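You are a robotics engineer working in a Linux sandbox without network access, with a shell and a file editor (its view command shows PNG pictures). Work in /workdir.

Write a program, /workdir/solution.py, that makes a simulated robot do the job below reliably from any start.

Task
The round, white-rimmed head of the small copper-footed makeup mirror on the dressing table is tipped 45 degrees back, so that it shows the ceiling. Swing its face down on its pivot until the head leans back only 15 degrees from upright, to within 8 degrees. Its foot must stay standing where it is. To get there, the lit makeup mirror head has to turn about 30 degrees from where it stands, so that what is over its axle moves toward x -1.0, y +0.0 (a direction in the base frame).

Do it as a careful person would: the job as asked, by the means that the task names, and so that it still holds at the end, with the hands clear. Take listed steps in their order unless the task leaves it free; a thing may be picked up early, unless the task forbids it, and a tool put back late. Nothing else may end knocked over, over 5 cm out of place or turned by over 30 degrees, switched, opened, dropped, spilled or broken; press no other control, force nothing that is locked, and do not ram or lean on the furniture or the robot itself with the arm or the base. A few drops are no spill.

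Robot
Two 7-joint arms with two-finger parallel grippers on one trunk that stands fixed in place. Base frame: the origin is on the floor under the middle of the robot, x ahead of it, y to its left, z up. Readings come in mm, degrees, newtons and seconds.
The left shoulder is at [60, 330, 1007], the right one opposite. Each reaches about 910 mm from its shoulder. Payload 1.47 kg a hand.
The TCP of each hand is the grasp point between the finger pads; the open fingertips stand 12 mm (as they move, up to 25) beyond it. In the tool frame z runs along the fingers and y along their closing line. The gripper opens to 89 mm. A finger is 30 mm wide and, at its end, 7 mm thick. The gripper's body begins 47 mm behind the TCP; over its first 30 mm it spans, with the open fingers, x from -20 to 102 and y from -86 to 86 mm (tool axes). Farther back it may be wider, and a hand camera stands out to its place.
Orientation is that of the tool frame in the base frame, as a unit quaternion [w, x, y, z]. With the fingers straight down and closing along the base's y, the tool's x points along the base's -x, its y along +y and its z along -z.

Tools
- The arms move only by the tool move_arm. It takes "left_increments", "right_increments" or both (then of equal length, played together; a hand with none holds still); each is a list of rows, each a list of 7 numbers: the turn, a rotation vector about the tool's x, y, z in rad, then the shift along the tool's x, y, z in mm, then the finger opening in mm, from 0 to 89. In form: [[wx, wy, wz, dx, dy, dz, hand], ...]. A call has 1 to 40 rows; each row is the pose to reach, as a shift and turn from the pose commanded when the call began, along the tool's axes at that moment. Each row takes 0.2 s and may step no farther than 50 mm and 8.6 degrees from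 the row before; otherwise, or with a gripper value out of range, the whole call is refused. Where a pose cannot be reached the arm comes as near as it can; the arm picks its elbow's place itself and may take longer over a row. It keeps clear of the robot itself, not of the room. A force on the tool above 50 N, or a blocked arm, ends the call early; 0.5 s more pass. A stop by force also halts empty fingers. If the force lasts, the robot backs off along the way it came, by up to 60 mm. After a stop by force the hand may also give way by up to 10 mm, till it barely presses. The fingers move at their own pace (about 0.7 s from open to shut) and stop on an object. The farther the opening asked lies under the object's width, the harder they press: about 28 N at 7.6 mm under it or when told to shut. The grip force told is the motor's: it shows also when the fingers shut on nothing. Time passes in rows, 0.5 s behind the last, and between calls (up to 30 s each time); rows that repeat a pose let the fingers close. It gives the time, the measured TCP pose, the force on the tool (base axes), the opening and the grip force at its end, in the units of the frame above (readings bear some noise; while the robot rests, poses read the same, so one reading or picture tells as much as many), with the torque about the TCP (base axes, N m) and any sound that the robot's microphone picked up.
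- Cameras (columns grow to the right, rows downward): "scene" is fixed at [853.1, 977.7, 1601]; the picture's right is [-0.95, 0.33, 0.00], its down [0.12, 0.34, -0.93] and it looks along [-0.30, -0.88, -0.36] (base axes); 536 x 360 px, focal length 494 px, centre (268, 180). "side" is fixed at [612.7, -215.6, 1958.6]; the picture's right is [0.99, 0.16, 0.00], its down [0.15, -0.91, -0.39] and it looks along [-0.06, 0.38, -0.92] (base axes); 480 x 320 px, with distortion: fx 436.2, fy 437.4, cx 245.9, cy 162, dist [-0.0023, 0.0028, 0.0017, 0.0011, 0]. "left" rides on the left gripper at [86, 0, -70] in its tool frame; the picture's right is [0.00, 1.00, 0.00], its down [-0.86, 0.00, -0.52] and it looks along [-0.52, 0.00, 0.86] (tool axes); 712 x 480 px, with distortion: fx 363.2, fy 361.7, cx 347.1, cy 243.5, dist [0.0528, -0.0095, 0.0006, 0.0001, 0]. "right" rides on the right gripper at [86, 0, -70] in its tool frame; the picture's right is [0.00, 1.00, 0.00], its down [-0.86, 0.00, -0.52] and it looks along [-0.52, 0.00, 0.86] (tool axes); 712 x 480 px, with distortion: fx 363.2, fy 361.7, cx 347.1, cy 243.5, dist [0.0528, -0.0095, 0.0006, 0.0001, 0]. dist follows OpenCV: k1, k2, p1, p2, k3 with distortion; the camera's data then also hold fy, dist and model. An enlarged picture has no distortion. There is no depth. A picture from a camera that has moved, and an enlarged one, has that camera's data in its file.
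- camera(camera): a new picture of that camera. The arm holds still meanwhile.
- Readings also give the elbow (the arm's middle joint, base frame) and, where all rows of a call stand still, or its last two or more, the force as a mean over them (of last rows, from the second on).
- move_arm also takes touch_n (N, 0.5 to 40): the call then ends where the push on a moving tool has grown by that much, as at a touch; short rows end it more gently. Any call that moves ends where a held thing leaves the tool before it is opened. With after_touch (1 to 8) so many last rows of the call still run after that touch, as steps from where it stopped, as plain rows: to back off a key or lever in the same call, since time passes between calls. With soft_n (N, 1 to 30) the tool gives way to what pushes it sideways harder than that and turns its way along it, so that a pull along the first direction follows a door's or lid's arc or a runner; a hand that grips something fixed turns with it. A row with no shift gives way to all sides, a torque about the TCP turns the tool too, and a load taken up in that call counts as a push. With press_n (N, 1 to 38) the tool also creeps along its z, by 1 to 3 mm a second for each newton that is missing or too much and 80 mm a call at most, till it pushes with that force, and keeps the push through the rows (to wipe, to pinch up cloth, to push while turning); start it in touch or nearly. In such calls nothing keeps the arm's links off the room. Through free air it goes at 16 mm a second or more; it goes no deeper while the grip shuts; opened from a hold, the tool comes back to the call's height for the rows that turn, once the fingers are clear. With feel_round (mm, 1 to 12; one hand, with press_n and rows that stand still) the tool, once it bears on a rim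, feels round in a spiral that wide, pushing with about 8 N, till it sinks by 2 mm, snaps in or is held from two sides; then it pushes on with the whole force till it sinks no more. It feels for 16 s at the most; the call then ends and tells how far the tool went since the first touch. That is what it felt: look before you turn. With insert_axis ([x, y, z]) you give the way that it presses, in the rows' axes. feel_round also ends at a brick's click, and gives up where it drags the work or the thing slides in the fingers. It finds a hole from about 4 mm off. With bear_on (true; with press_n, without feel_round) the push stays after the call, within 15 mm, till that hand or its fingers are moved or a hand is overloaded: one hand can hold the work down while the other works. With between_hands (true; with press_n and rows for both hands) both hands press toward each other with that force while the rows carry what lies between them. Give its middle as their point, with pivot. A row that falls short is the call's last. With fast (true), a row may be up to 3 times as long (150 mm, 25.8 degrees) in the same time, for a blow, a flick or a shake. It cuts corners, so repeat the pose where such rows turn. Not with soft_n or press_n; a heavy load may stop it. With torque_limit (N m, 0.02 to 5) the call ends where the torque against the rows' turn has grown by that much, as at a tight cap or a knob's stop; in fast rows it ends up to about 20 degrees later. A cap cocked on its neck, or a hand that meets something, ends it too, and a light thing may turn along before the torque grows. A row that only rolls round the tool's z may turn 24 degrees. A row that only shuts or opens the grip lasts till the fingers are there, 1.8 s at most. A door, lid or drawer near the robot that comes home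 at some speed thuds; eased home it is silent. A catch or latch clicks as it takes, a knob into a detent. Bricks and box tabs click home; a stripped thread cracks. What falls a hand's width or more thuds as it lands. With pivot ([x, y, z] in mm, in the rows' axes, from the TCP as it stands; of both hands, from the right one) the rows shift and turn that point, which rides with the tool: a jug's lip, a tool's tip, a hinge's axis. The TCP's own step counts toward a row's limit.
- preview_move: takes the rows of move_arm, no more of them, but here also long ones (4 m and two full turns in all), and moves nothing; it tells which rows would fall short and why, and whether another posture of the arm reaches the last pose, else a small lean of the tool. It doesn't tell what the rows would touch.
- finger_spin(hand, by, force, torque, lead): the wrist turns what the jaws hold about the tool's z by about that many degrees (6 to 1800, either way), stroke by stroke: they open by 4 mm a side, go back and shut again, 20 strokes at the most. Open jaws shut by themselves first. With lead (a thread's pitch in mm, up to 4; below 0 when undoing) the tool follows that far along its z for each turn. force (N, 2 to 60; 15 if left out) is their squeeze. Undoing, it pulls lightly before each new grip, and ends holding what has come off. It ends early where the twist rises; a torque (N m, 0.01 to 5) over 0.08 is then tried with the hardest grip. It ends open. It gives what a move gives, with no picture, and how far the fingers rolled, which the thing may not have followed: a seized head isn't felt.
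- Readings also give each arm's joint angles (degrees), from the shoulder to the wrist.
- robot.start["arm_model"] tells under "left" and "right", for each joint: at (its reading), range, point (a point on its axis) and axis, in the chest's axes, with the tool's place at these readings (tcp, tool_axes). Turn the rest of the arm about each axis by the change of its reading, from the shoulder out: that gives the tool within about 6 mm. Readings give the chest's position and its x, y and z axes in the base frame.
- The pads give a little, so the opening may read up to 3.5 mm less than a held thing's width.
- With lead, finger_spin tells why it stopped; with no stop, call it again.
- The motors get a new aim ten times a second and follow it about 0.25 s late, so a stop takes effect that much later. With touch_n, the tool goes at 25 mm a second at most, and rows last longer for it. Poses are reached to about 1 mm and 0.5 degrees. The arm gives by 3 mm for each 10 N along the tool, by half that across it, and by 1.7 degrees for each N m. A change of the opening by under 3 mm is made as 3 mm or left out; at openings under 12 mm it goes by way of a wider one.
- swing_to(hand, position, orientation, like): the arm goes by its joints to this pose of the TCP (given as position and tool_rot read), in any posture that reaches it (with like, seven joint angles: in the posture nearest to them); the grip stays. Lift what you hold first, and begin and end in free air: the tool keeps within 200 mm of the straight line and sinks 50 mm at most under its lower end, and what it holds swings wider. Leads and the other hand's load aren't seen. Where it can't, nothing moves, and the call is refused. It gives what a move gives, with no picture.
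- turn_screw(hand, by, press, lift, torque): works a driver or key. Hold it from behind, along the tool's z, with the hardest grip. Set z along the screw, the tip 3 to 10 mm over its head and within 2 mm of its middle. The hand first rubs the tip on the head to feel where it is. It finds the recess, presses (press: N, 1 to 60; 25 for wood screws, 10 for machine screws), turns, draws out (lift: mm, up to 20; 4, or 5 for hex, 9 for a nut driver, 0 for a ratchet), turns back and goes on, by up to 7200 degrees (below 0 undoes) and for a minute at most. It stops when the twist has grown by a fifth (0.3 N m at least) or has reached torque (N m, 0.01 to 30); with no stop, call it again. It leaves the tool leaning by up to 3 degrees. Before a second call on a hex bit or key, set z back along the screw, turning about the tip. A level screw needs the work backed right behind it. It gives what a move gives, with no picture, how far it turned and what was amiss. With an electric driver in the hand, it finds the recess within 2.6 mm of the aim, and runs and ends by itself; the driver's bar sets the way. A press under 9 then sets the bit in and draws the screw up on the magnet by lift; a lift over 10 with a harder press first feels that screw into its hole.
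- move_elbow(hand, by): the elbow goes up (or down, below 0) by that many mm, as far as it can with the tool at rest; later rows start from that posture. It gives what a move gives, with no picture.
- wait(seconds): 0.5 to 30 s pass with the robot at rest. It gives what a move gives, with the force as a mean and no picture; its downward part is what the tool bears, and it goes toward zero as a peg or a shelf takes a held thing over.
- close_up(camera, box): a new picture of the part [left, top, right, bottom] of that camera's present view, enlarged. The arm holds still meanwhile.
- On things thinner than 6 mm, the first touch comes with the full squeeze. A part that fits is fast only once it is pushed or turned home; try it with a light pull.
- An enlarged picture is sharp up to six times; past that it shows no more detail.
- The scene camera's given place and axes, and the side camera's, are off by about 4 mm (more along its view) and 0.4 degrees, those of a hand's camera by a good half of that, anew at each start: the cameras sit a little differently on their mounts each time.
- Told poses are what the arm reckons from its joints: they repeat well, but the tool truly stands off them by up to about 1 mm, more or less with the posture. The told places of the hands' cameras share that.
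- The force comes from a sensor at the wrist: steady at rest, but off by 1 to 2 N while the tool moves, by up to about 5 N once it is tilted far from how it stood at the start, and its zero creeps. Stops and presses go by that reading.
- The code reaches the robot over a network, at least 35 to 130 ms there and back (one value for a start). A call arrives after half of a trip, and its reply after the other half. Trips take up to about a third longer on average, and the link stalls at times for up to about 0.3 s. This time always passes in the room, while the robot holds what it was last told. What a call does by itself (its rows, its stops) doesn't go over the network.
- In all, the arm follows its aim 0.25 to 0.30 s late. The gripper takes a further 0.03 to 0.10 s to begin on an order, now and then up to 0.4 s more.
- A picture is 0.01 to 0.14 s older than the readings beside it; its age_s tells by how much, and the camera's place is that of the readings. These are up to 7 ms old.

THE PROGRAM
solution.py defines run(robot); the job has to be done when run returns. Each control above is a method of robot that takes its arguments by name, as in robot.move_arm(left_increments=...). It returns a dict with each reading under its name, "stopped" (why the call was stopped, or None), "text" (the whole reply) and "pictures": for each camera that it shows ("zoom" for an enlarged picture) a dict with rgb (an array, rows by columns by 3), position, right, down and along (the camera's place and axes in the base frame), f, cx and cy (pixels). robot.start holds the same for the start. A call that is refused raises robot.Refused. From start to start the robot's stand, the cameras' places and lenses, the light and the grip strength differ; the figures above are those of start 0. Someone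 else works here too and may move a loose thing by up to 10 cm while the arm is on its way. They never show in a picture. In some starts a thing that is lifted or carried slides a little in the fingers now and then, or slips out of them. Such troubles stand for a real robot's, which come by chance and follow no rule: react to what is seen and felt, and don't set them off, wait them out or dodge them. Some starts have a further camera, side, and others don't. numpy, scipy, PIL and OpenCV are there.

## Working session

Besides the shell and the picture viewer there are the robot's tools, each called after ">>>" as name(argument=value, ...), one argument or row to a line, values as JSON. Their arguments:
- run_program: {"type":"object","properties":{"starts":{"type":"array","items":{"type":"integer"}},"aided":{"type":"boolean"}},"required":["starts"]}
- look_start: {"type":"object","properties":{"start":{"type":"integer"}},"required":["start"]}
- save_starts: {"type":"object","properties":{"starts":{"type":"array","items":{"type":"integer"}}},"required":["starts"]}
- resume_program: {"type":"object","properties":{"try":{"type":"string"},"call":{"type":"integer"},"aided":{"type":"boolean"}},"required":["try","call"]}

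Start 0 reads:
time_s: 0.0
left_position: [285.6, 145.4, 1286.6]
left_tool_rot: [0.0, -0.001, 1.0, 0.0]
left_force: [0.0, 0.0, 0.0]
left_moment: [0.0, 0.0, 0.0]
left_finger_gap: 88.8
left_gripper_force: 0.0
left_joint angles: [50.0, -19.5, -6.7, 80.6, -2.6, 118.8, -137.5]
left_elbow: [33.0, 371.0, 1300.9]
right_position: [359.3, -155.6, 1252.1]
right_tool_rot: [0.0, 0.0, 1.0, 0.0]
right_force: [0.0, 0.0, 0.0]
right_moment: [0.0, 0.0, 0.0]
right_finger_gap: 88.8
right_gripper_force: 0.2
right_joint angles: [70.4, -17.3, -28.7, 83.2, -8.8, 111.7, -140.5]
right_elbow: [68.9, -379.1, 1300.0]
chest position: [0.1, -0.3, 1007.3]
chest axes: [[1.0, 0.0004, 0.0], [-0.0004, 1.0, 0.0], [0.0, 0.0, 1.0]]
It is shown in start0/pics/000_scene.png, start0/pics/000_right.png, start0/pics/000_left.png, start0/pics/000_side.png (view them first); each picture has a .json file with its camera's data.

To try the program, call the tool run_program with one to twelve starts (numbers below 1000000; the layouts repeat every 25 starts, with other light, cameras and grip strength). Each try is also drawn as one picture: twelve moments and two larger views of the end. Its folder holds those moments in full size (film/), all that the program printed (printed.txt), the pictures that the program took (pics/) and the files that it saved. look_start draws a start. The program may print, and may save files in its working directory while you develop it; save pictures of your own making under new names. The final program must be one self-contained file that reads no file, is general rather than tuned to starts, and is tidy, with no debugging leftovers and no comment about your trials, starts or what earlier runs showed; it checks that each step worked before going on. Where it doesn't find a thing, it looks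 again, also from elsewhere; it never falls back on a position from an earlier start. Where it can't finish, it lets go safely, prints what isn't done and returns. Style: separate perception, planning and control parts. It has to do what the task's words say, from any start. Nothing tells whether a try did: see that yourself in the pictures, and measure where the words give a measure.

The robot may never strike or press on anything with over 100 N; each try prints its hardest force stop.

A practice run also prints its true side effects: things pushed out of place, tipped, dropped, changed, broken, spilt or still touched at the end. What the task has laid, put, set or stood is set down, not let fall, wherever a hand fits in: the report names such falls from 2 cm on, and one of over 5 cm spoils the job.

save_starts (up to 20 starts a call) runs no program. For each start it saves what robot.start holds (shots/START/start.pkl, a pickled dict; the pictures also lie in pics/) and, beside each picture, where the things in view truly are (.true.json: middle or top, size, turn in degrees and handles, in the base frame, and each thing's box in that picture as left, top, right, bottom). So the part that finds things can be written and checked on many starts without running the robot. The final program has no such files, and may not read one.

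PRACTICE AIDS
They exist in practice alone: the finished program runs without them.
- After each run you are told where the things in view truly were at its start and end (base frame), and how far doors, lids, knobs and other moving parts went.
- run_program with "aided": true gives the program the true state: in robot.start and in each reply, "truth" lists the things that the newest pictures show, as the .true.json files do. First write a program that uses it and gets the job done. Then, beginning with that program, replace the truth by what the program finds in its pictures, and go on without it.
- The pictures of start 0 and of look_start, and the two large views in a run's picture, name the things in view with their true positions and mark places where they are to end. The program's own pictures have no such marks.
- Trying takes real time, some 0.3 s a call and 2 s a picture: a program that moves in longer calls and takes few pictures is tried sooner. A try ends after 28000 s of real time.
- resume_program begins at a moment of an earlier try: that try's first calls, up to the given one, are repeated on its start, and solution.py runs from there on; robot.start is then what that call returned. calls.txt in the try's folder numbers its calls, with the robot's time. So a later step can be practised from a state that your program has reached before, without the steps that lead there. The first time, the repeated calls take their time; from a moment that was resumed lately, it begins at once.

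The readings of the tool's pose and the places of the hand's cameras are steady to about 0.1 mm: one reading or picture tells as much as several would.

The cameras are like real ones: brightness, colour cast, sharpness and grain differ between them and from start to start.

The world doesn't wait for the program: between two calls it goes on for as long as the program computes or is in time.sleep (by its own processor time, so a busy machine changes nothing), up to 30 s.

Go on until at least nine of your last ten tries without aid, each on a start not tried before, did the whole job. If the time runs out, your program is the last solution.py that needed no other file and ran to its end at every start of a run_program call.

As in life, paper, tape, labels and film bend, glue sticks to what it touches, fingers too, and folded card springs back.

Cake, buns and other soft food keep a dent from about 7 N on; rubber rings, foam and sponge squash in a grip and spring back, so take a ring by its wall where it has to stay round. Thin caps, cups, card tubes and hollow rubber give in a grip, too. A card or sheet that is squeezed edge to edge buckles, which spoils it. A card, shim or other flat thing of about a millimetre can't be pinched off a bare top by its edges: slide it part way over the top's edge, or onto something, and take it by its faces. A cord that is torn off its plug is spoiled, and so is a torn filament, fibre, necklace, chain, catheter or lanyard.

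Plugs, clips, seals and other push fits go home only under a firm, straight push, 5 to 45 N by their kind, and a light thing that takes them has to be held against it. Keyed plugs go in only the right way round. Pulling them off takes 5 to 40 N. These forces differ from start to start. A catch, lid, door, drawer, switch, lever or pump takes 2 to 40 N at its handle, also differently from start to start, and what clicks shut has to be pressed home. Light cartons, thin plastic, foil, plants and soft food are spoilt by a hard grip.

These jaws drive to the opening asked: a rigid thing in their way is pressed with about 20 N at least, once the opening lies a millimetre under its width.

```bash
cd /workdir; ls -laR . | head -50; for f in start0/pics/*.json; do echo $f; cat $f; echo; done; python3 -c "import numpy, scipy, cv2, PIL; print(numpy.__version__, scipy.__version__, cv2.__version__, PIL.__version__)"; nproc; free -g
```

```text
.:
total 16
drwxr-xr-x  4 agent agent 4096 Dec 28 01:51 .
drwxr-xr-x 22 root  root  4096 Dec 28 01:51 ..
drwxr-xr-x  2 agent agent 4096 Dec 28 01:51 pics
drwxr-xr-x  3 agent agent 4096 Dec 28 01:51 start0

./pics:
total 8
drwxr-xr-x 2 agent agent 4096 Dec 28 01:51 .
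drwxr-xr-x 4 agent agent 4096 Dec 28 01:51 ..

./start0:
total 12
drwxr-xr-x 3 agent agent 4096 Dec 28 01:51 .
drwxr-xr-x 4 agent agent 4096 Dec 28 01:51 ..
drwxr-xr-x 2 agent agent 4096 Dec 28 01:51 pics

./start0/pics:
total 1384
drwxr-xr-x 2 agent agent   4096 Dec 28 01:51 .
drwxr-xr-x 3 agent agent   4096 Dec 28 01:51 ..
-rw-r--r-- 1 agent agent    271 Jan  1  1970 000_left.json
-rw-r--r-- 1 agent agent 460978 Jan  1  1970 000_left.png
-rw-r--r-- 1 agent agent    271 Jan  1  1970 000_right.json
-rw-r--r-- 1 agent agent 444903 Jan  1  1970 000_right.png
-rw-r--r-- 1 agent agent    196 Jan  1  1970 000_scene.json
-rw-r--r-- 1 agent agent 272737 Jan  1  1970 000_scene.png
-rw-r--r-- 1 agent agent    272 Jan  1  1970 000_side.json
-rw-r--r-- 1 agent agent 207069 Jan  1  1970 000_side.png
start0/pics/000_left.json
{"position": [199.6, 145.1, 1356.4], "right": [-0.0017, 1.0, 0.0001], "down": [0.8562, 0.0015, 0.5166], "along": [0.5166, 0.0009, -0.8562], "f": 363.2, "cx": 347.1, "cy": 243.5, "fy": 361.7, "dist": [0.0528, -0.0095, 0.0006, 0.0001, 0], "model": "radial", "age_s": 0.036}
start0/pics/000_right.json
{"position": [273.8, -155.1, 1322.1], "right": [-0.0012, 1.0, 0.0005], "down": [0.8561, 0.0007, 0.5168], "along": [0.5168, 0.001, -0.8561], "f": 363.2, "cx": 347.1, "cy": 243.5, "fy": 361.7, "dist": [0.0528, -0.0095, 0.0006, 0.0001, 0], "model": "radial", "age_s": 0.036}
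start0/pics/000_scene.json
{"position": [853.1, 977.7, 1601.0], "right": [-0.9451, 0.3268, 0.0], "down": [0.1184, 0.3423, -0.9321], "along": [-0.3046, -0.8809, -0.3621], "f": 494.5, "cx": 268.0, "cy": 180.0, "age_s": 0.067}
start0/pics/000_side.json
{"position": [612.7, -215.6, 1958.6], "right": [0.9865, 0.1639, 0.0], "down": [0.151, -0.9087, -0.3892], "along": [-0.0638, 0.384, -0.9211], "f": 436.2, "cx": 245.9, "cy": 162.0, "fy": 437.4, "dist": [-0.0023, 0.0028, 0.0017, 0.0011, 0], "model": "radial", "age_s": 0.089}
2.3.5 1.16.1 4.12.0 12.3.0
2
               total        used        free      shared  buff/cache   available
Mem:               3           0           3           0           0           3
Swap:              0           0           0
```

View /workdir/start0/pics/000_scene.png

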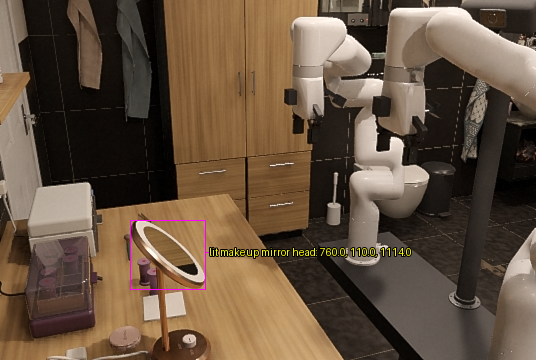

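View /workdir/start0/pics/000_right.png

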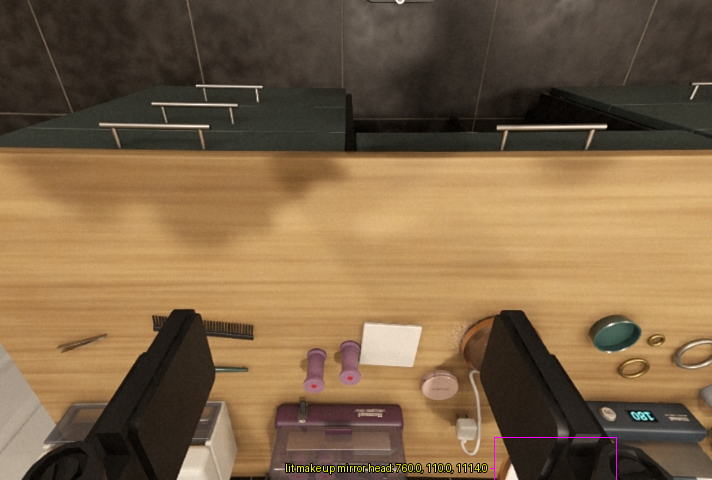

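View /workdir/start0/pics/000_left.png

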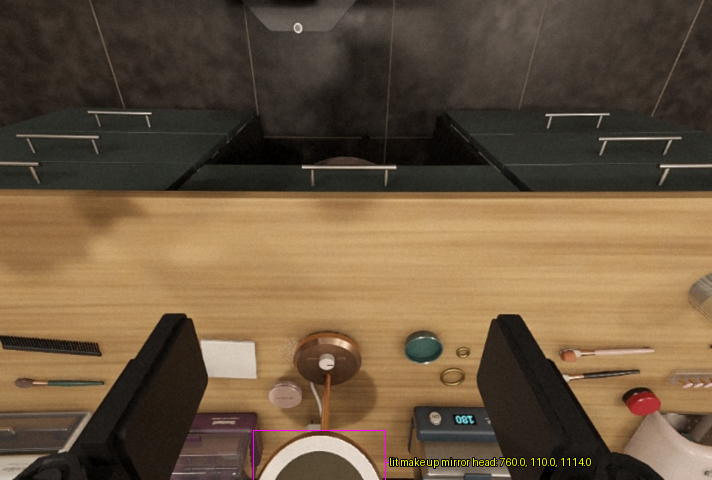

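View /workdir/start0/pics/000_side.png

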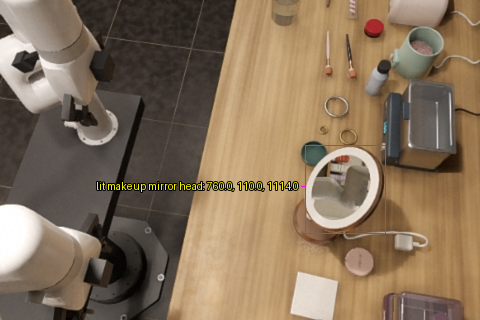

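>>> save_starts(
  starts=[0,1,2,3,4,5,6,7,8,9,10,11,12],
)

```text
shots/0: start.pkl, pics/000_scene.true.json, pics/000_right.true.json, pics/000_left.true.json, pics/000_side.true.json
shots/1: start.pkl, pics/000_scene.true.json, pics/000_right.true.json, pics/000_left.true.json, pics/000_side.true.json
shots/2: start.pkl, pics/000_scene.true.json, pics/000_right.true.json, pics/000_left.true.json, pics/000_side.true.json
shots/3: start.pkl, pics/000_scene.true.json, pics/000_right.true.json, pics/000_left.true.json, pics/000_side.true.json
shots/4: start.pkl, pics/000_scene.true.json, pics/000_right.true.json, pics/000_left.true.json, pics/000_side.true.json
shots/5: start.pkl, pics/000_scene.true.json, pics/000_right.true.json, pics/000_left.true.json, pics/000_side.true.json
shots/6: start.pkl, pics/000_scene.true.json, pics/000_right.true.json, pics/000_left.true.json, pics/000_side.true.json
shots/7: start.pkl, pics/000_scene.true.json, pics/000_right.true.json, pics/000_left.true.json, pics/000_side.true.json
shots/8: start.pkl, pics/000_scene.true.json, pics/000_right.true.json, pics/000_left.true.json, pics/000_side.true.json
shots/9: start.pkl, pics/000_scene.true.json, pics/000_right.true.json, pics/000_left.true.json, pics/000_side.true.json
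shots/10: start.pkl, pics/000_scene.true.json, pics/000_right.true.json, pics/000_left.true.json, pics/000_side.true.json
shots/11: start.pkl, pics/000_scene.true.json, pics/000_right.true.json, pics/000_left.true.json, pics/000_side.true.json
shots/12: start.pkl, pics/000_scene.true.json, pics/000_right.true.json, pics/000_left.true.json, pics/000_side.true.json
```

>>> look_start(
  start=1,
)

```text
time_s: 0.0
left_position: [307.4, 90.5, 1251.7]
left_tool_rot: [0.0, 0.0, 1.0, 0.0]
left_force: [0.0, 0.0, 0.0]
left_moment: [0.0, 0.0, 0.0]
left_finger_gap: 88.8
left_gripper_force: 0.1
left_joint angles: [38.6, -14.8, 4.1, 83.8, 1.1, 111.0, -137.1]
left_elbow: [38.9, 342.0, 1304.0]
right_position: [356.6, -161.5, 1251.9]
right_tool_rot: [0.001, 0.0, 1.0, 0.0]
right_force: [0.0, 0.0, 0.0]
right_moment: [0.0, 0.0, 0.0]
right_finger_gap: 88.8
right_gripper_force: 0.0
right_joint angles: [69.3, -18.3, -27.8, 84.1, -9.2, 111.9, -140.7]
right_elbow: [65.9, -383.0, 1300.1]
chest position: [-0.1, 0.1, 1007.1]
chest axes: [[1.0, 0.0004, 0.0], [-0.0004, 1.0, 0.0], [0.0, 0.0, 1.0]]
pictures: runs/002_start1/pics/000_scene.png, runs/002_start1/pics/000_right.png, runs/002_start1/pics/000_left.png, runs/002_start1/pics/000_side.png
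```

```bash
cd /workdir; ls shots/0 shots/0/pics; cat shots/0/pics/000_scene.true.json; echo; cat shots/0/pics/000_side.true.json; echo; python3 -c "
import pickle,pprint
d=pickle.load(open('shots/0/start.pkl','rb'))
for k,v in d.items():
    if k=='pictures':
        for c,p in v.items(): print(c,{a:(b if a!='rgb' else b.shape) for a,b in p.items()})
    else: print(k,v)
"
```

```text
shots/0:
pics
start.pkl

shots/0/pics:
000_left.json
000_left.png
000_left.true.json
000_right.json
000_right.png
000_right.true.json
000_scene.json
000_scene.png
000_scene.true.json
000_side.json
000_side.png
000_side.true.json
{"time_s": 0.0, "things": [{"name": "lit makeup mirror head", "centre": [760.0, 110.0, 1114.0], "handles": [[781.0, 24.0, 1135.0]], "moves": "turns", "axis": [0.0, 1.0, 0.0], "pivot": [762.0, 110.0, 1105.0], "now": 45.0, "shut_open": [-5.0, 45.0], "box": [130, 220, 205, 289]}]}
{"time_s": 0.0, "things": [{"name": "lit makeup mirror head", "centre": [760.0, 110.0, 1114.0], "handles": [[781.0, 24.0, 1135.0]], "moves": "turns", "axis": [0.0, 1.0, 0.0], "pivot": [762.0, 110.0, 1105.0], "now": 45.0, "shut_open": [-5.0, 45.0], "box": [305, 145, 385, 233]}]}
stopped None
text time_s: 0.0
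left_position: [285.6, 145.4, 1286.6]
left_tool_rot: [0.0, -0.001, 1.0, 0.0]
left_force: [0.0, 0.0, 0.0]
left_moment: [0.0, 0.0, 0.0]
left_finger_gap: 88.8
left_gripper_force: 0.0
left_joint angles: [50.0, -19.5, -6.7, 80.6, -2.6, 118.8, -137.5]
left_elbow: [33.0, 371.0, 1300.9]
right_position: [359.3, -155.6, 1252.1]
right_tool_rot: [0.0, 0.0, 1.0, 0.0]
right_force: [0.0, 0.0, 0.0]
right_moment: [0.0, 0.0, 0.0]
right_finger_gap: 88.8
right_gripper_force: 0.2
right_joint angles: [70.4, -17.3, -28.7, 83.2, -8.8, 111.7, -140.5]
right_elbow: [68.9, -379.1, 1300.0]
chest position: [0.1, -0.3, 1007.3]
chest axes: [[1.0, 0.0004, 0.0], [-0.0004, 1.0, 0.0], [0.0, 0.0, 1.0]]
time_s 0.0
left_position [285.6, 145.4, 1286.6]
left_tool_rot [0.0, -0.001, 1.0, 0.0]
left_force [0.0, 0.0, 0.0]
left_moment [0.0, 0.0, 0.0]
left_finger_gap 88.8
left_gripper_force 0.0
left_joint angles [50.0, -19.5, -6.7, 80.6, -2.6, 118.8, -137.5]
left_elbow [33.0, 371.0, 1300.9]
right_position [359.3, -155.6, 1252.1]
right_tool_rot [0.0, 0.0, 1.0, 0.0]
right_force [0.0, 0.0, 0.0]
right_moment [0.0, 0.0, 0.0]
right_finger_gap 88.8
right_gripper_force 0.2
right_joint angles [70.4, -17.3, -28.7, 83.2, -8.8, 111.7, -140.5]
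right_elbow [68.9, -379.1, 1300.0]
chest position [0.1, -0.3, 1007.3]
chest axes [[1.0, 0.0004, 0.0], [-0.0004, 1.0, 0.0], [0.0, 0.0, 1.0]]
scene {'position': array([ 853.1,  977.7, 1601. ]), 'right': array([-0.9451,  0.3268,  0.    ]), 'down': array([ 0.1184,  0.3423, -0.9321]), 'along': array([-0.3046, -0.8809, -0.3621]), 'f': 494.5, 'cx': 268.0, 'cy': 180.0, 'age_s': 0.067, 'rgb': (360, 536, 3)}
right {'position': array([ 273.8, -155.1, 1322.1]), 'right': array([-1.2e-03,  1.0e+00,  5.0e-04]), 'down': array([8.561e-01, 7.000e-04, 5.168e-01]), 'along': array([ 0.5168,  0.001 , -0.8561]), 'f': 363.2, 'cx': 347.1, 'cy': 243.5, 'fy': 361.7, 'dist': array([ 0.0528, -0.0095,  0.0006,  0.0001,  0.    ]), 'model': 'radial', 'age_s': 0.036, 'rgb': (480, 712, 3)}
left {'position': array([ 199.6,  145.1, 1356.4]), 'right': array([-1.7e-03,  1.0e+00,  1.0e-04]), 'down': array([0.8562, 0.0015, 0.5166]), 'along': array([ 0.5166,  0.0009, -0.8562]), 'f': 363.2, 'cx': 347.1, 'cy': 243.5, 'fy': 361.7, 'dist': array([ 0.0528, -0.0095,  0.0006,  0.0001,  0.    ]), 'model': 'radial', 'age_s': 0.036, 'rgb': (480, 712, 3)}
side {'position': array([ 612.7, -215.6, 1958.6]), 'right': array([0.9865, 0.1639, 0.    ]), 'down': array([ 0.151 , -0.9087, -0.3892]), 'along': array([-0.0638,  0.384 , -0.9211]), 'f': 436.2, 'cx': 245.9, 'cy': 162.0, 'fy': 437.4, 'dist': array([-0.0023,  0.0028,  0.0017,  0.0011,  0.    ]), 'model': 'radial', 'age_s': 0.089, 'rgb': (320, 480, 3)}
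arm_model {'left': {'at': [49.97, -19.54, -6.7, 80.59, -2.56, 118.78, -137.54], 'range': [[-175.0, 175.0], [-116.0, 118.0], [-175.0, 175.0], [-3.0, 181.0], [-175.0, 175.0], [-95.0, 178.0], [-175.0, 175.0]], 'point': [[60.0, 330.0, 0.0], [60.0, 330.0, 0.0], [-3.0, 405.0, 276.1], [33.3, 371.3, 293.6], [229.6, 196.6, 526.4], [229.6, 196.6, 526.4], [285.7, 145.3, 429.5]], 'axis': [[0.0, 0.0, -1.0], [0.7657, 0.6432, 0.0], [0.2151, -0.2561, -0.9424], [0.6897, 0.723, -0.039], [-0.6469, 0.5911, -0.4819], [0.6745, 0.7383, 0.0001], [-0.0004, 0.0002, 1.0]], 'slides': [False, False, False, False, False, False, False], 'tcp': [285.8, 145.3, 279.7], 'tool_axes': [[-1.0, -0.0007, -0.0004], [-0.0007, 1.0, -0.0002], [0.0004, -0.0002, -1.0]]}, 'right': {'at': [70.39, -17.27, -28.71, 83.24, -8.84, 111.75, -140.53], 'range': [[-175.0, 175.0], [-116.0, 118.0], [-175.0, 175.0], [-3.0, 181.0], [-175.0, 175.0], [-95.0, 178.0], [-175.0, 175.0]], 'point': [[60.0, -330.0, 0.0], [60.0, -330.0, 0.0], [30.8, -412.0, 279.8], [69.3, -379.0, 293.5], [300.4, -204.0, 491.6], [300.4, -204.0, 491.6], [359.1, -155.7, 394.7]], 'axis': [[0.0, 0.0, 1.0], [-0.942, 0.3356, 0.0], [-0.0996, -0.2797, 0.9549], [-0.6723, 0.7264, 0.1427], [0.7168, 0.5905, 0.371], [-0.6358, 0.7718, 0.0], [0.0004, 0.0002, -1.0]], 'slides': [False, False, False, False, False, False, False], 'tcp': [359.2, -155.6, 244.9], 'tool_axes': [[-1.0, -0.0003, -0.0004], [-0.0003, 1.0, 0.0003], [0.0004, 0.0002, -1.0]]}}
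```

>>> save_starts(
  starts=[13,14],
)

```text
shots/13: start.pkl, pics/000_scene.true.json, pics/000_right.true.json, pics/000_left.true.json, pics/000_side.true.json
shots/14: start.pkl, pics/000_scene.true.json, pics/000_right.true.json, pics/000_left.true.json, pics/000_side.true.json
```

```bash
cd /workdir; python3 -c "
import pickle,json,glob,os
for s in range(15):
    d=pickle.load(open(f'shots/{s}/start.pkl','rb'))
    th=None
    for f in sorted(glob.glob(f'shots/{s}/pics/*.true.json')):
        t=json.load(open(f))['things']
        if t: th=t[0]
    print(s,{k:v for k,v in th.items() if k not in('name','moves','box')}, list(d['pictures']))
    print('   ',d['left_position'],d['right_position'],d['chest position'], d['pictures']['scene']['position'], d['pictures'].get('side',{}).get('position'))
"
python3 -c "
from PIL import Image
import os
for cam,(w,h) in (('scene',(536,360)),('side',(480,320))):
    im=Image.new('RGB',(w*3,h*5))
    for s in range(15):
        f=f'shots/{s}/pics/000_{cam}.png'
        if os.path.exists(f): im.paste(Image.open(f),((s%3)*w,(s//3)*h))
    im.save(f'pics/all_{cam}.png')
"
```

```text
0 {'centre': [760.0, 110.0, 1114.0], 'handles': [[781.0, 24.0, 1135.0]], 'axis': [0.0, 1.0, 0.0], 'pivot': [762.0, 110.0, 1105.0], 'now': 45.0, 'shut_open': [-5.0, 45.0]} ['scene', 'right', 'left', 'side']
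    [285.6, 145.4, 1286.6] [359.3, -155.6, 1252.1] [0.1, -0.3, 1007.3] [ 853.1  977.7 1601. ] [ 612.7 -215.6 1958.6]
1 {'centre': [760.0, 10.0, 1114.0], 'handles': [[781.0, -76.0, 1135.0]], 'axis': [0.0, 1.0, 0.0], 'pivot': [762.0, 10.0, 1105.0], 'now': 45.0, 'shut_open': [-5.0, 45.0]} ['scene', 'right', 'left', 'side']
    [307.4, 90.5, 1251.7] [356.6, -161.5, 1251.9] [-0.1, 0.1, 1007.1] [ 509.8  647.  1491.2] [ 598.7 -204.3 1954.5]
2 {'centre': [760.0, 60.0, 1114.0], 'handles': [[781.0, -26.0, 1135.0]], 'axis': [0.0, 1.0, 0.0], 'pivot': [762.0, 60.0, 1105.0], 'now': 45.0, 'shut_open': [-5.0, 45.0]} ['scene', 'right', 'left', 'side']
    [306.6, 92.7, 1252.2] [286.2, -143.8, 1279.4] [0.1, -0.0, 1007.0] [ 568.7  689.7 1393.5] [ 664.  -107.5 1966.5]
3 {'centre': [760.0, 110.0, 1114.0], 'handles': [[781.0, 24.0, 1135.0]], 'axis': [0.0, 1.0, 0.0], 'pivot': [762.0, 110.0, 1105.0], 'now': 45.0, 'shut_open': [-5.0, 45.0]} ['scene', 'right', 'left', 'side']
    [353.0, 169.9, 1252.1] [358.1, -159.0, 1251.8] [-0.1, 0.2, 1007.0] [ 571.5  708.9 1399.3] [ 854.1  -42.6 1909.9]
4 {'centre': [760.0, 10.0, 1114.0], 'handles': [[781.0, -76.0, 1135.0]], 'axis': [0.0, 1.0, 0.0], 'pivot': [762.0, 10.0, 1105.0], 'now': 45.0, 'shut_open': [-5.0, 45.0]} ['scene', 'right', 'left', 'side']
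    [312.4, 72.9, 1251.8] [348.1, -179.8, 1252.2] [-0.2, -0.2, 1007.0] [ 601.4  633.7 1458.8] [ 633.4   82.2 1954.2]
5 {'centre': [760.0, 60.0, 1114.0], 'handles': [[781.0, -26.0, 1135.0]], 'axis': [0.0, 1.0, 0.0], 'pivot': [762.0, 60.0, 1105.0], 'now': 45.0, 'shut_open': [-5.0, 45.0]} ['scene', 'right', 'left', 'side']
    [352.4, 170.9, 1252.4] [296.0, -122.0, 1303.3] [0.2, -0.0, 1007.1] [ 799.8  660.5 1516.4] [ 664.5  -81.  1971. ]
6 {'centre': [760.0, 110.0, 1114.0], 'handles': [[781.0, 24.0, 1135.0]], 'axis': [0.0, 1.0, 0.0], 'pivot': [762.0, 110.0, 1105.0], 'now': 45.0, 'shut_open': [-5.0, 45.0]} ['scene', 'right', 'left', 'side']
    [345.0, 185.2, 1252.0] [305.1, -98.3, 1251.8] [0.0, -0.1, 1006.9] [ 711.3  692.3 1531.7] [ 835.4 -100.8 2278.2]
7 {'centre': [760.0, 10.0, 1114.0], 'handles': [[781.0, -76.0, 1135.0]], 'axis': [0.0, 1.0, 0.0], 'pivot': [762.0, 10.0, 1105.0], 'now': 45.0, 'shut_open': [-5.0, 45.0]} ['scene', 'right', 'left', 'side']
    [362.7, 148.1, 1251.7] [295.0, -124.5, 1283.3] [-0.0, 0.1, 1006.9] [ 883.5 -570.9 1549.9] [ 601.9  257.3 1947.7]
8 {'centre': [760.0, 60.0, 1114.0], 'handles': [[781.0, -26.0, 1135.0]], 'axis': [0.0, 1.0, 0.0], 'pivot': [762.0, 60.0, 1105.0], 'now': 45.0, 'shut_open': [-5.0, 45.0]} ['scene', 'right', 'left', 'side']
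    [350.6, 174.4, 1251.7] [354.6, -166.8, 1252.2] [-0.0, -0.2, 1006.9] [ 826.4  951.9 1684.7] [ 8.3020e+02 -1.4000e+00  1.9265e+03]
9 {'centre': [760.0, 110.0, 1114.0], 'handles': [[781.0, 24.0, 1135.0]], 'axis': [0.0, 1.0, 0.0], 'pivot': [762.0, 110.0, 1105.0], 'now': 45.0, 'shut_open': [-5.0, 45.0]} ['scene', 'right', 'left', 'side']
    [279.1, 157.2, 1292.7] [295.0, -124.3, 1273.7] [-0.1, 0.2, 1007.0] [ 825.4  647.9 1500.2] [ 675.4 -119.6 1965.4]
10 {'centre': [760.0, 10.0, 1114.0], 'handles': [[781.0, -76.0, 1135.0]], 'axis': [0.0, 1.0, 0.0], 'pivot': [762.0, 10.0, 1105.0], 'now': 45.0, 'shut_open': [-5.0, 45.0]} ['scene', 'right', 'left', 'side']
    [298.1, 116.3, 1284.7] [291.6, -132.3, 1300.1] [0.1, 0.1, 1006.9] [ 613.8 -688.8 1520.5] [ 618.9   63.  1980.6]
11 {'centre': [760.0, 60.0, 1114.0], 'handles': [[781.0, -26.0, 1135.0]], 'axis': [0.0, 1.0, 0.0], 'pivot': [762.0, 60.0, 1105.0], 'now': 45.0, 'shut_open': [-5.0, 45.0]} ['scene', 'right', 'left', 'side']
    [286.4, 141.9, 1251.2] [368.2, -133.6, 1251.5] [-0.1, 0.0, 1006.9] [ 577.8  671.8 1550. ] [ 599.   -32.9 1981.2]
12 {'centre': [760.0, 110.0, 1114.0], 'handles': [[781.0, 24.0, 1135.0]], 'axis': [0.0, 1.0, 0.0], 'pivot': [762.0, 110.0, 1105.0], 'now': 45.0, 'shut_open': [-5.0, 45.0]} ['scene', 'right', 'left', 'side']
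    [278.9, 157.6, 1302.3] [286.4, -143.8, 1277.7] [-0.1, 0.1, 1007.0] [ 786.5  673.3 1467.8] [ 673.9   18.5 1984.6]
13 {'centre': [760.0, 10.0, 1114.0], 'handles': [[781.0, -76.0, 1135.0]], 'axis': [0.0, 1.0, 0.0], 'pivot': [762.0, 10.0, 1105.0], 'now': 45.0, 'shut_open': [-5.0, 45.0]} ['scene', 'right', 'left', 'side']
    [297.3, 119.6, 1274.5] [273.8, -166.4, 1296.5] [0.1, 0.0, 1007.0] [ 803.2 -677.6 1473.4] [ 585.7 -123.3 1987.3]
14 {'centre': [760.0, 60.0, 1114.0], 'handles': [[781.0, -26.0, 1135.0]], 'axis': [0.0, 1.0, 0.0], 'pivot': [762.0, 60.0, 1105.0], 'now': 45.0, 'shut_open': [-5.0, 45.0]} ['scene', 'right', 'left', 'side']
    [297.4, 118.1, 1285.9] [344.7, -187.1, 1251.6] [-0.1, 0.1, 1007.0] [ 766.1  624.9 1490.3] [ 758.3  -35.5 1956. ]
```

View /workdir/pics/all_scene.png

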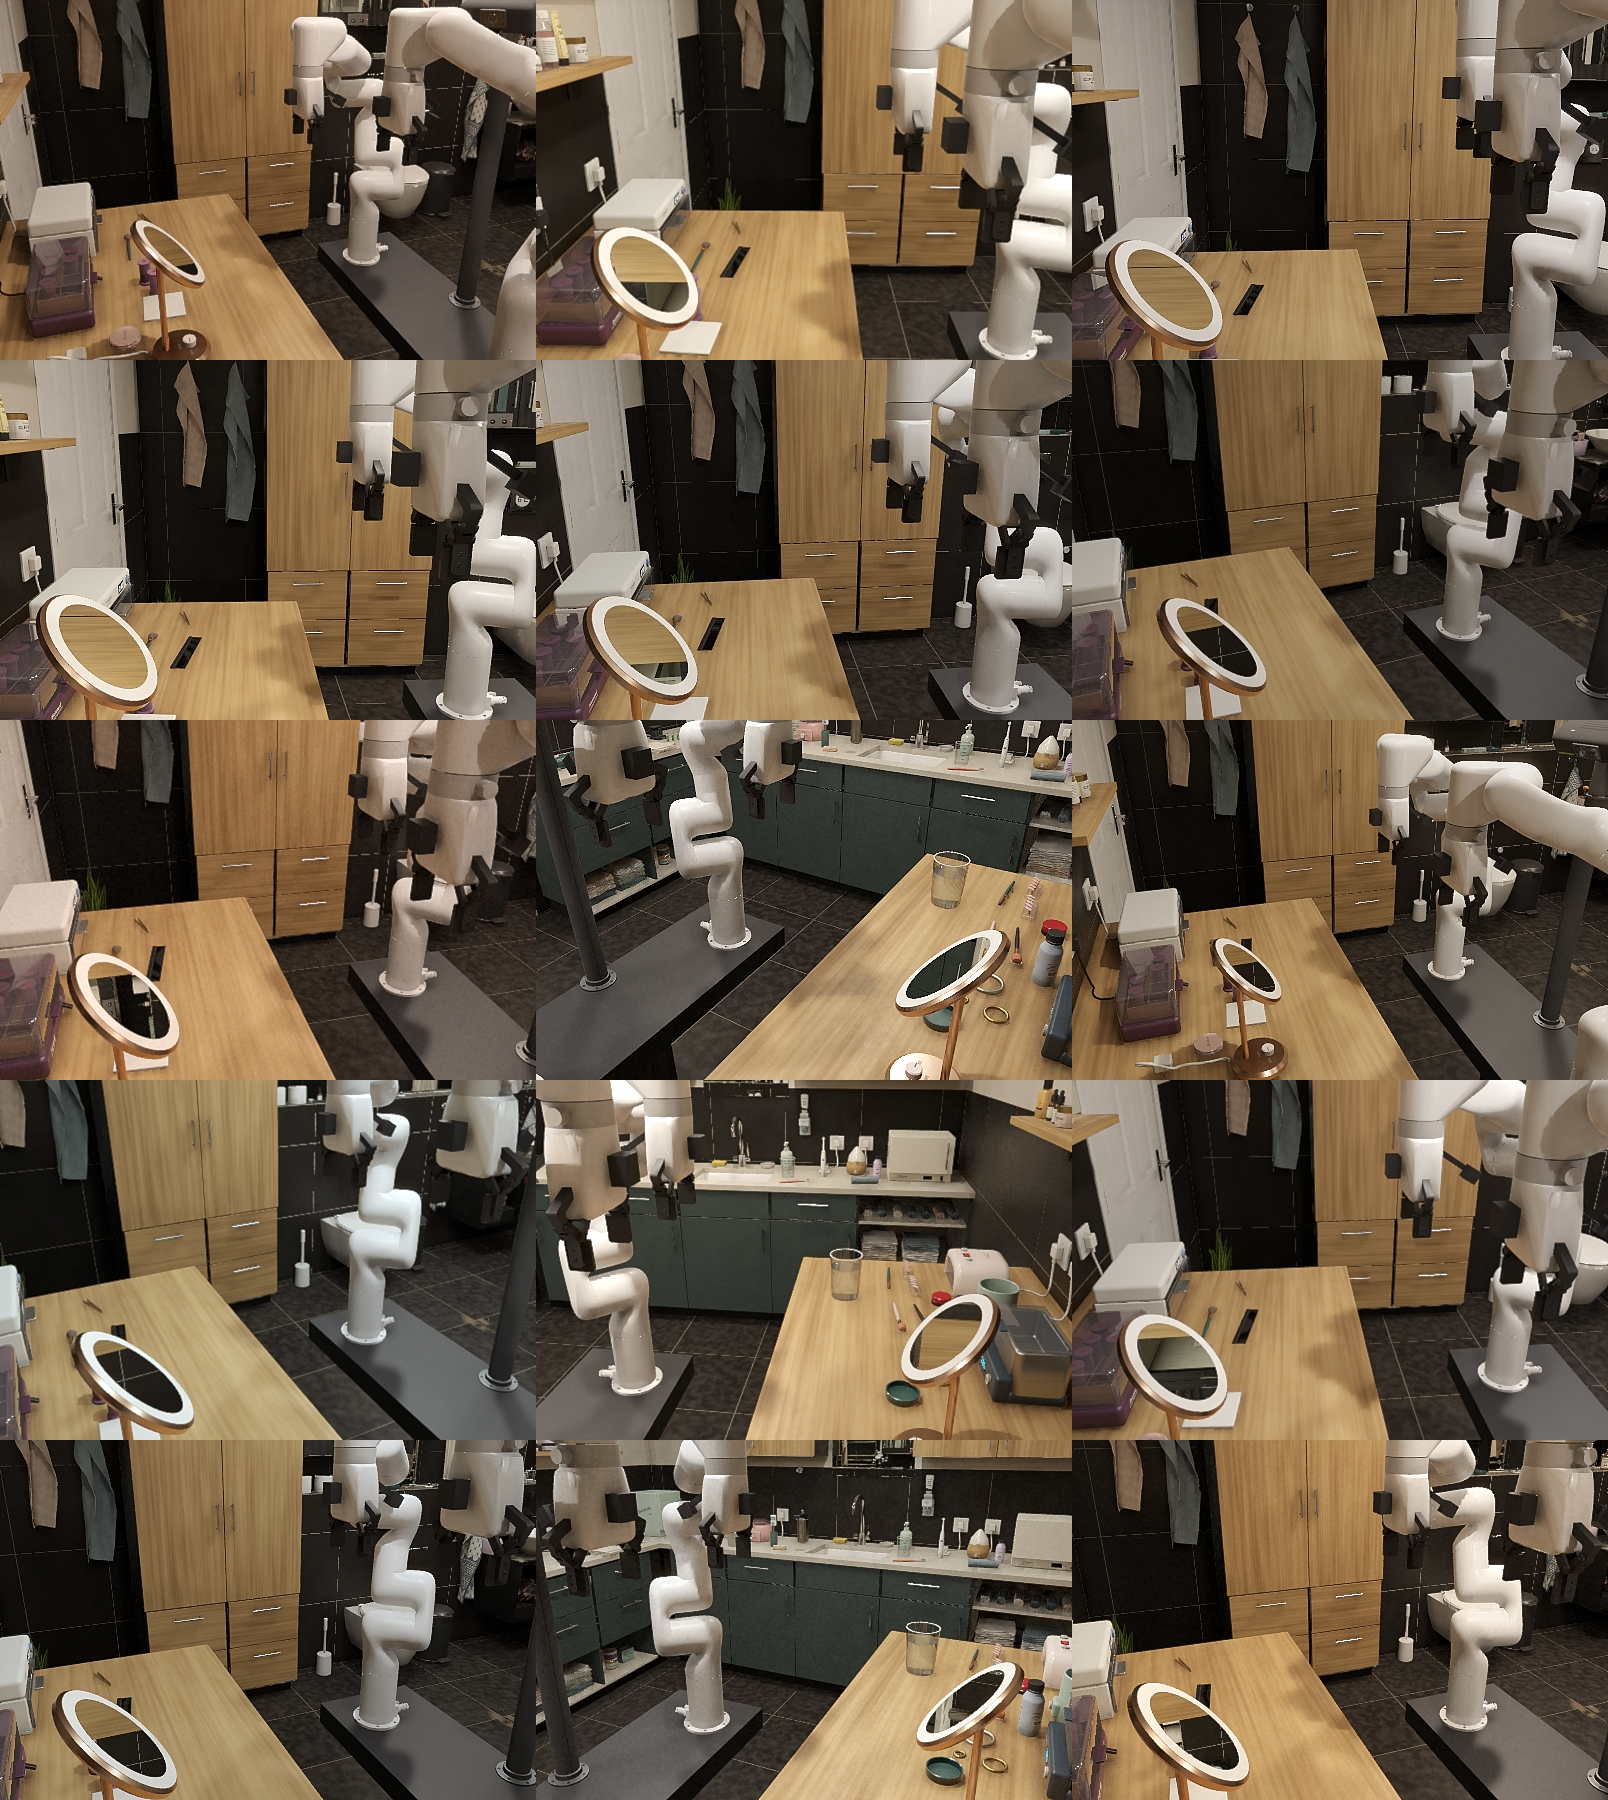

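View /workdir/pics/all_side.png

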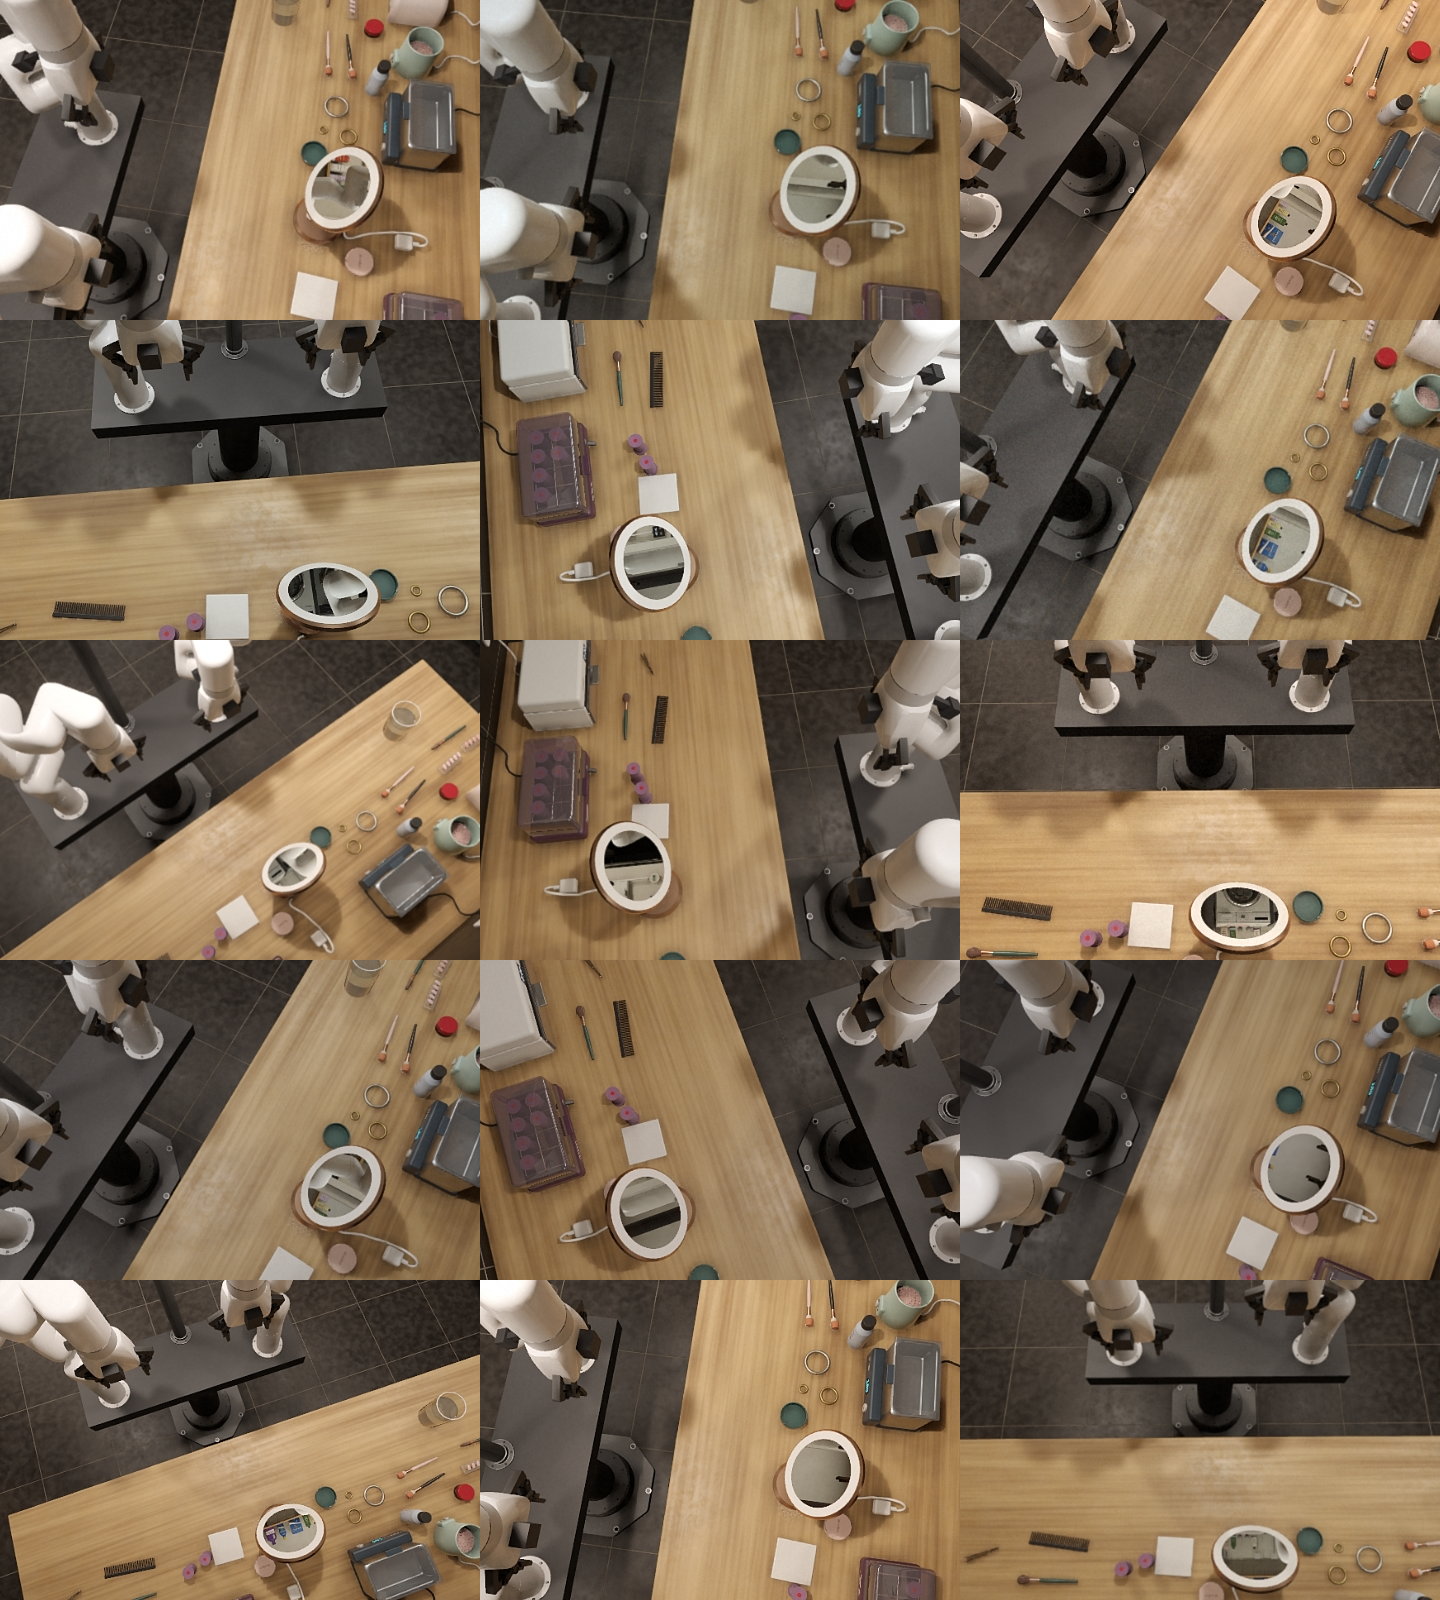

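```bash
mkdir -p /workdir/dev; cd /workdir; cat > solution.py <<'EOF'
import numpy as np, pickle
from scipy.spatial.transform import Rotation as Rot

def pose(r, hand):
    q = r[hand+"_tool_rot"]
    return np.array(r[hand+"_position"], float), Rot.from_quat([q[1], q[2], q[3], q[0]]).as_matrix()

def rows_to(p0, R0, p1, R1, gap):
    dp = R0.T @ (p1-p0); w = Rot.from_matrix(R0.T @ R1).as_rotvec()
    n = int(max(1, np.ceil(np.linalg.norm(dp)/30), np.ceil(np.degrees(np.linalg.norm(w))/6)))
    return [[*map(float, w*k/n), *map(float, dp*k/n), gap] for k in range(1, n+1)]

def proj(c, P):
    d = P - c["position"]
    return np.array([c["cx"]+c["f"]*(d@c["right"])/(d@c["along"]), c["cy"]+c["f"]*(d@c["down"])/(d@c["along"])])

def run(robot):
    r = robot.start
    C = np.array(r["truth"][0]["centre"])
    print(r["truth"])
    pics = []
    for cam in ("scene", "side"):
        u, v = proj(r["pictures"][cam], C)
        z = robot.close_up(camera=cam, box=[int(u-66), int(v-48), int(u+66), int(v+48)])
        print(z["text"]); print({k: (v if k != "rgb" else v.shape) for k, v in z["pictures"]["zoom"].items()})
        pics.append(z["pictures"]["zoom"])
    p, R = pose(r, "left")
    r = robot.move_arm(left_increments=rows_to(p, R, np.array([590, C[1], 1330.]), R, 89))
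    print(r["text"]); print(r.keys(), r["pictures"].keys())
    pics += list(r["pictures"].values())
    pickle.dump(pics, open("views.pkl", "wb"))
    p, R = pose(r, "left")
    for phi in (0, 15, 30, -15):
      for sgn in (1, -1):
        th = np.radians(45); f = np.radians(phi)
        u = np.array([np.sin(th), 0, np.cos(th)]); n = np.array([-np.cos(th), 0, np.sin(th)])
        z = -np.array([0, 1, 0])*np.cos(f) + u*np.sin(f); y = sgn*n; x = np.cross(y, z)
        R1 = np.c_[x, y, z]; p1 = C - z*80
        dp = R.T @ (p1-p); w = Rot.from_matrix(R.T @ R1).as_rotvec()
        pr = robot.preview_move(left_increments=[[*map(float, w), *map(float, dp), 89]])
        print(phi, sgn, x.round(2), pr)
EOF
```

```text
(no output)
```

>>> run_program(
  starts=[0],
  aided=true,
)

```text
start 0: the program ran to its end; ended at 3 s after 11 calls; force stops 0; side effects: none; picture: runs/004_start0/film.png
truly, at the start (base frame, mm): lit makeup mirror head middle [760.0, 110.0, 1114.0], turned to 45.0 degrees (shut -5.0, open 45.0)
truly, at the end (base frame, mm): lit makeup mirror head middle [760.0, 110.0, 1114.0], turned to 45.0 degrees (shut -5.0, open 45.0)
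truly, parts that move: lit makeup mirror head turns from -5 (shut) to 45 (open) degrees: 45 at the start, 45 to 45 on the way, 45 at the end
last pose)', 'truth': [{'name': 'lit makeup mirror head', 'centre': [760.0, 110.0, 1114.0], 'handles': [[781.0, 24.0, 1135.0]], 'moves': 'turns', 'axis': [0.0, 1.0, 0.0], 'pivot': [762.0, 110.0, 1105.0], 'now': 45.0, 'shut_open': [-5.0, 45.0]}], 'pictures': {}}
30 -1 [-0.61 -0.5  -0.61] {'stopped': None, 'text': 'left hand would fall short: row 1 (row 1: joint 2, 7 at its end (1 is at the shoulder); short by 45.0 mm and 14.0 degrees; another posture of the arm reaches the last pose)', 'left hand would fall short': 'row 1 (row 1: joint 2, 7 at its end (1 is at the shoulder); short by 45.0 mm and 14.0 degrees; another posture of the arm reaches the last pose)', 'truth': [{'name': 'lit makeup mirror head', 'centre': [760.0, 110.0, 1114.0], 'handles': [[781.0, 24.0, 1135.0]], 'moves': 'turns', 'axis': [0.0, 1.0, 0.0], 'pivot': [762.0, 110.0, 1105.0], 'now': 45.0, 'shut_open': [-5.0, 45.0]}], 'pictures': {}}
-15 1 [ 0.68 -0.26  0.68] {'stopped': None, 'text': 'left hand would fall short: row 1 (row 1: the arm is stretched; short by 387.0 mm and 138.0 degrees; no clear posture reaches the last pose from here; it does with the tool turned by [-1.0, -5.0, 29.0] degrees about the base axes)', 'left hand would fall short': 'row 1 (row 1: the arm is stretched; short by 387.0 mm and 138.0 degrees; no clear posture reaches the last pose from here; it does with the tool turned by [-1.0, -5.0, 29.0] degrees about the base axes)', 'truth': [{'name': 'lit makeup mirror head', 'centre': [760.0, 110.0, 1114.0], 'handles': [[781.0, 24.0, 1135.0]], 'moves': 'turns', 'axis': [0.0, 1.0, 0.0], 'pivot': [762.0, 110.0, 1105.0], 'now': 45.0, 'shut_open': [-5.0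, 45.0]}], 'pictures': {}}
-15 -1 [-0.68  0.26 -0.68] {'stopped': None, 'text': 'left hand would fall short: row 1 (row 1: joint 7 at its end (1 is at the shoulder); short by 100.0 mm and 24.0 degrees; no clear posture reaches the last pose from here; it does with the tool turned by [-1.0, -5.0, 29.0] degrees about the base axes)', 'left hand would fall short': 'row 1 (row 1: joint 7 at its end (1 is at the shoulder); short by 100.0 mm and 24.0 degrees; no clear posture reaches the last pose from here; it does with the tool turned by [-1.0, -5.0, 29.0] degrees about the base axes)', 'truth': [{'name': 'lit makeup mirror head', 'centre': [760.0, 110.0, 1114.0], 'handles': [[781.0, 24.0, 1135.0]], 'moves': 'turns', 'axis': [0.0, 1.0, 0.0], 'pivot': [762.0, 110.0, 1105.0], 'now': 45.0, 'shut_open': [-5.0, 45.0]}], 'pictures': {}}
```

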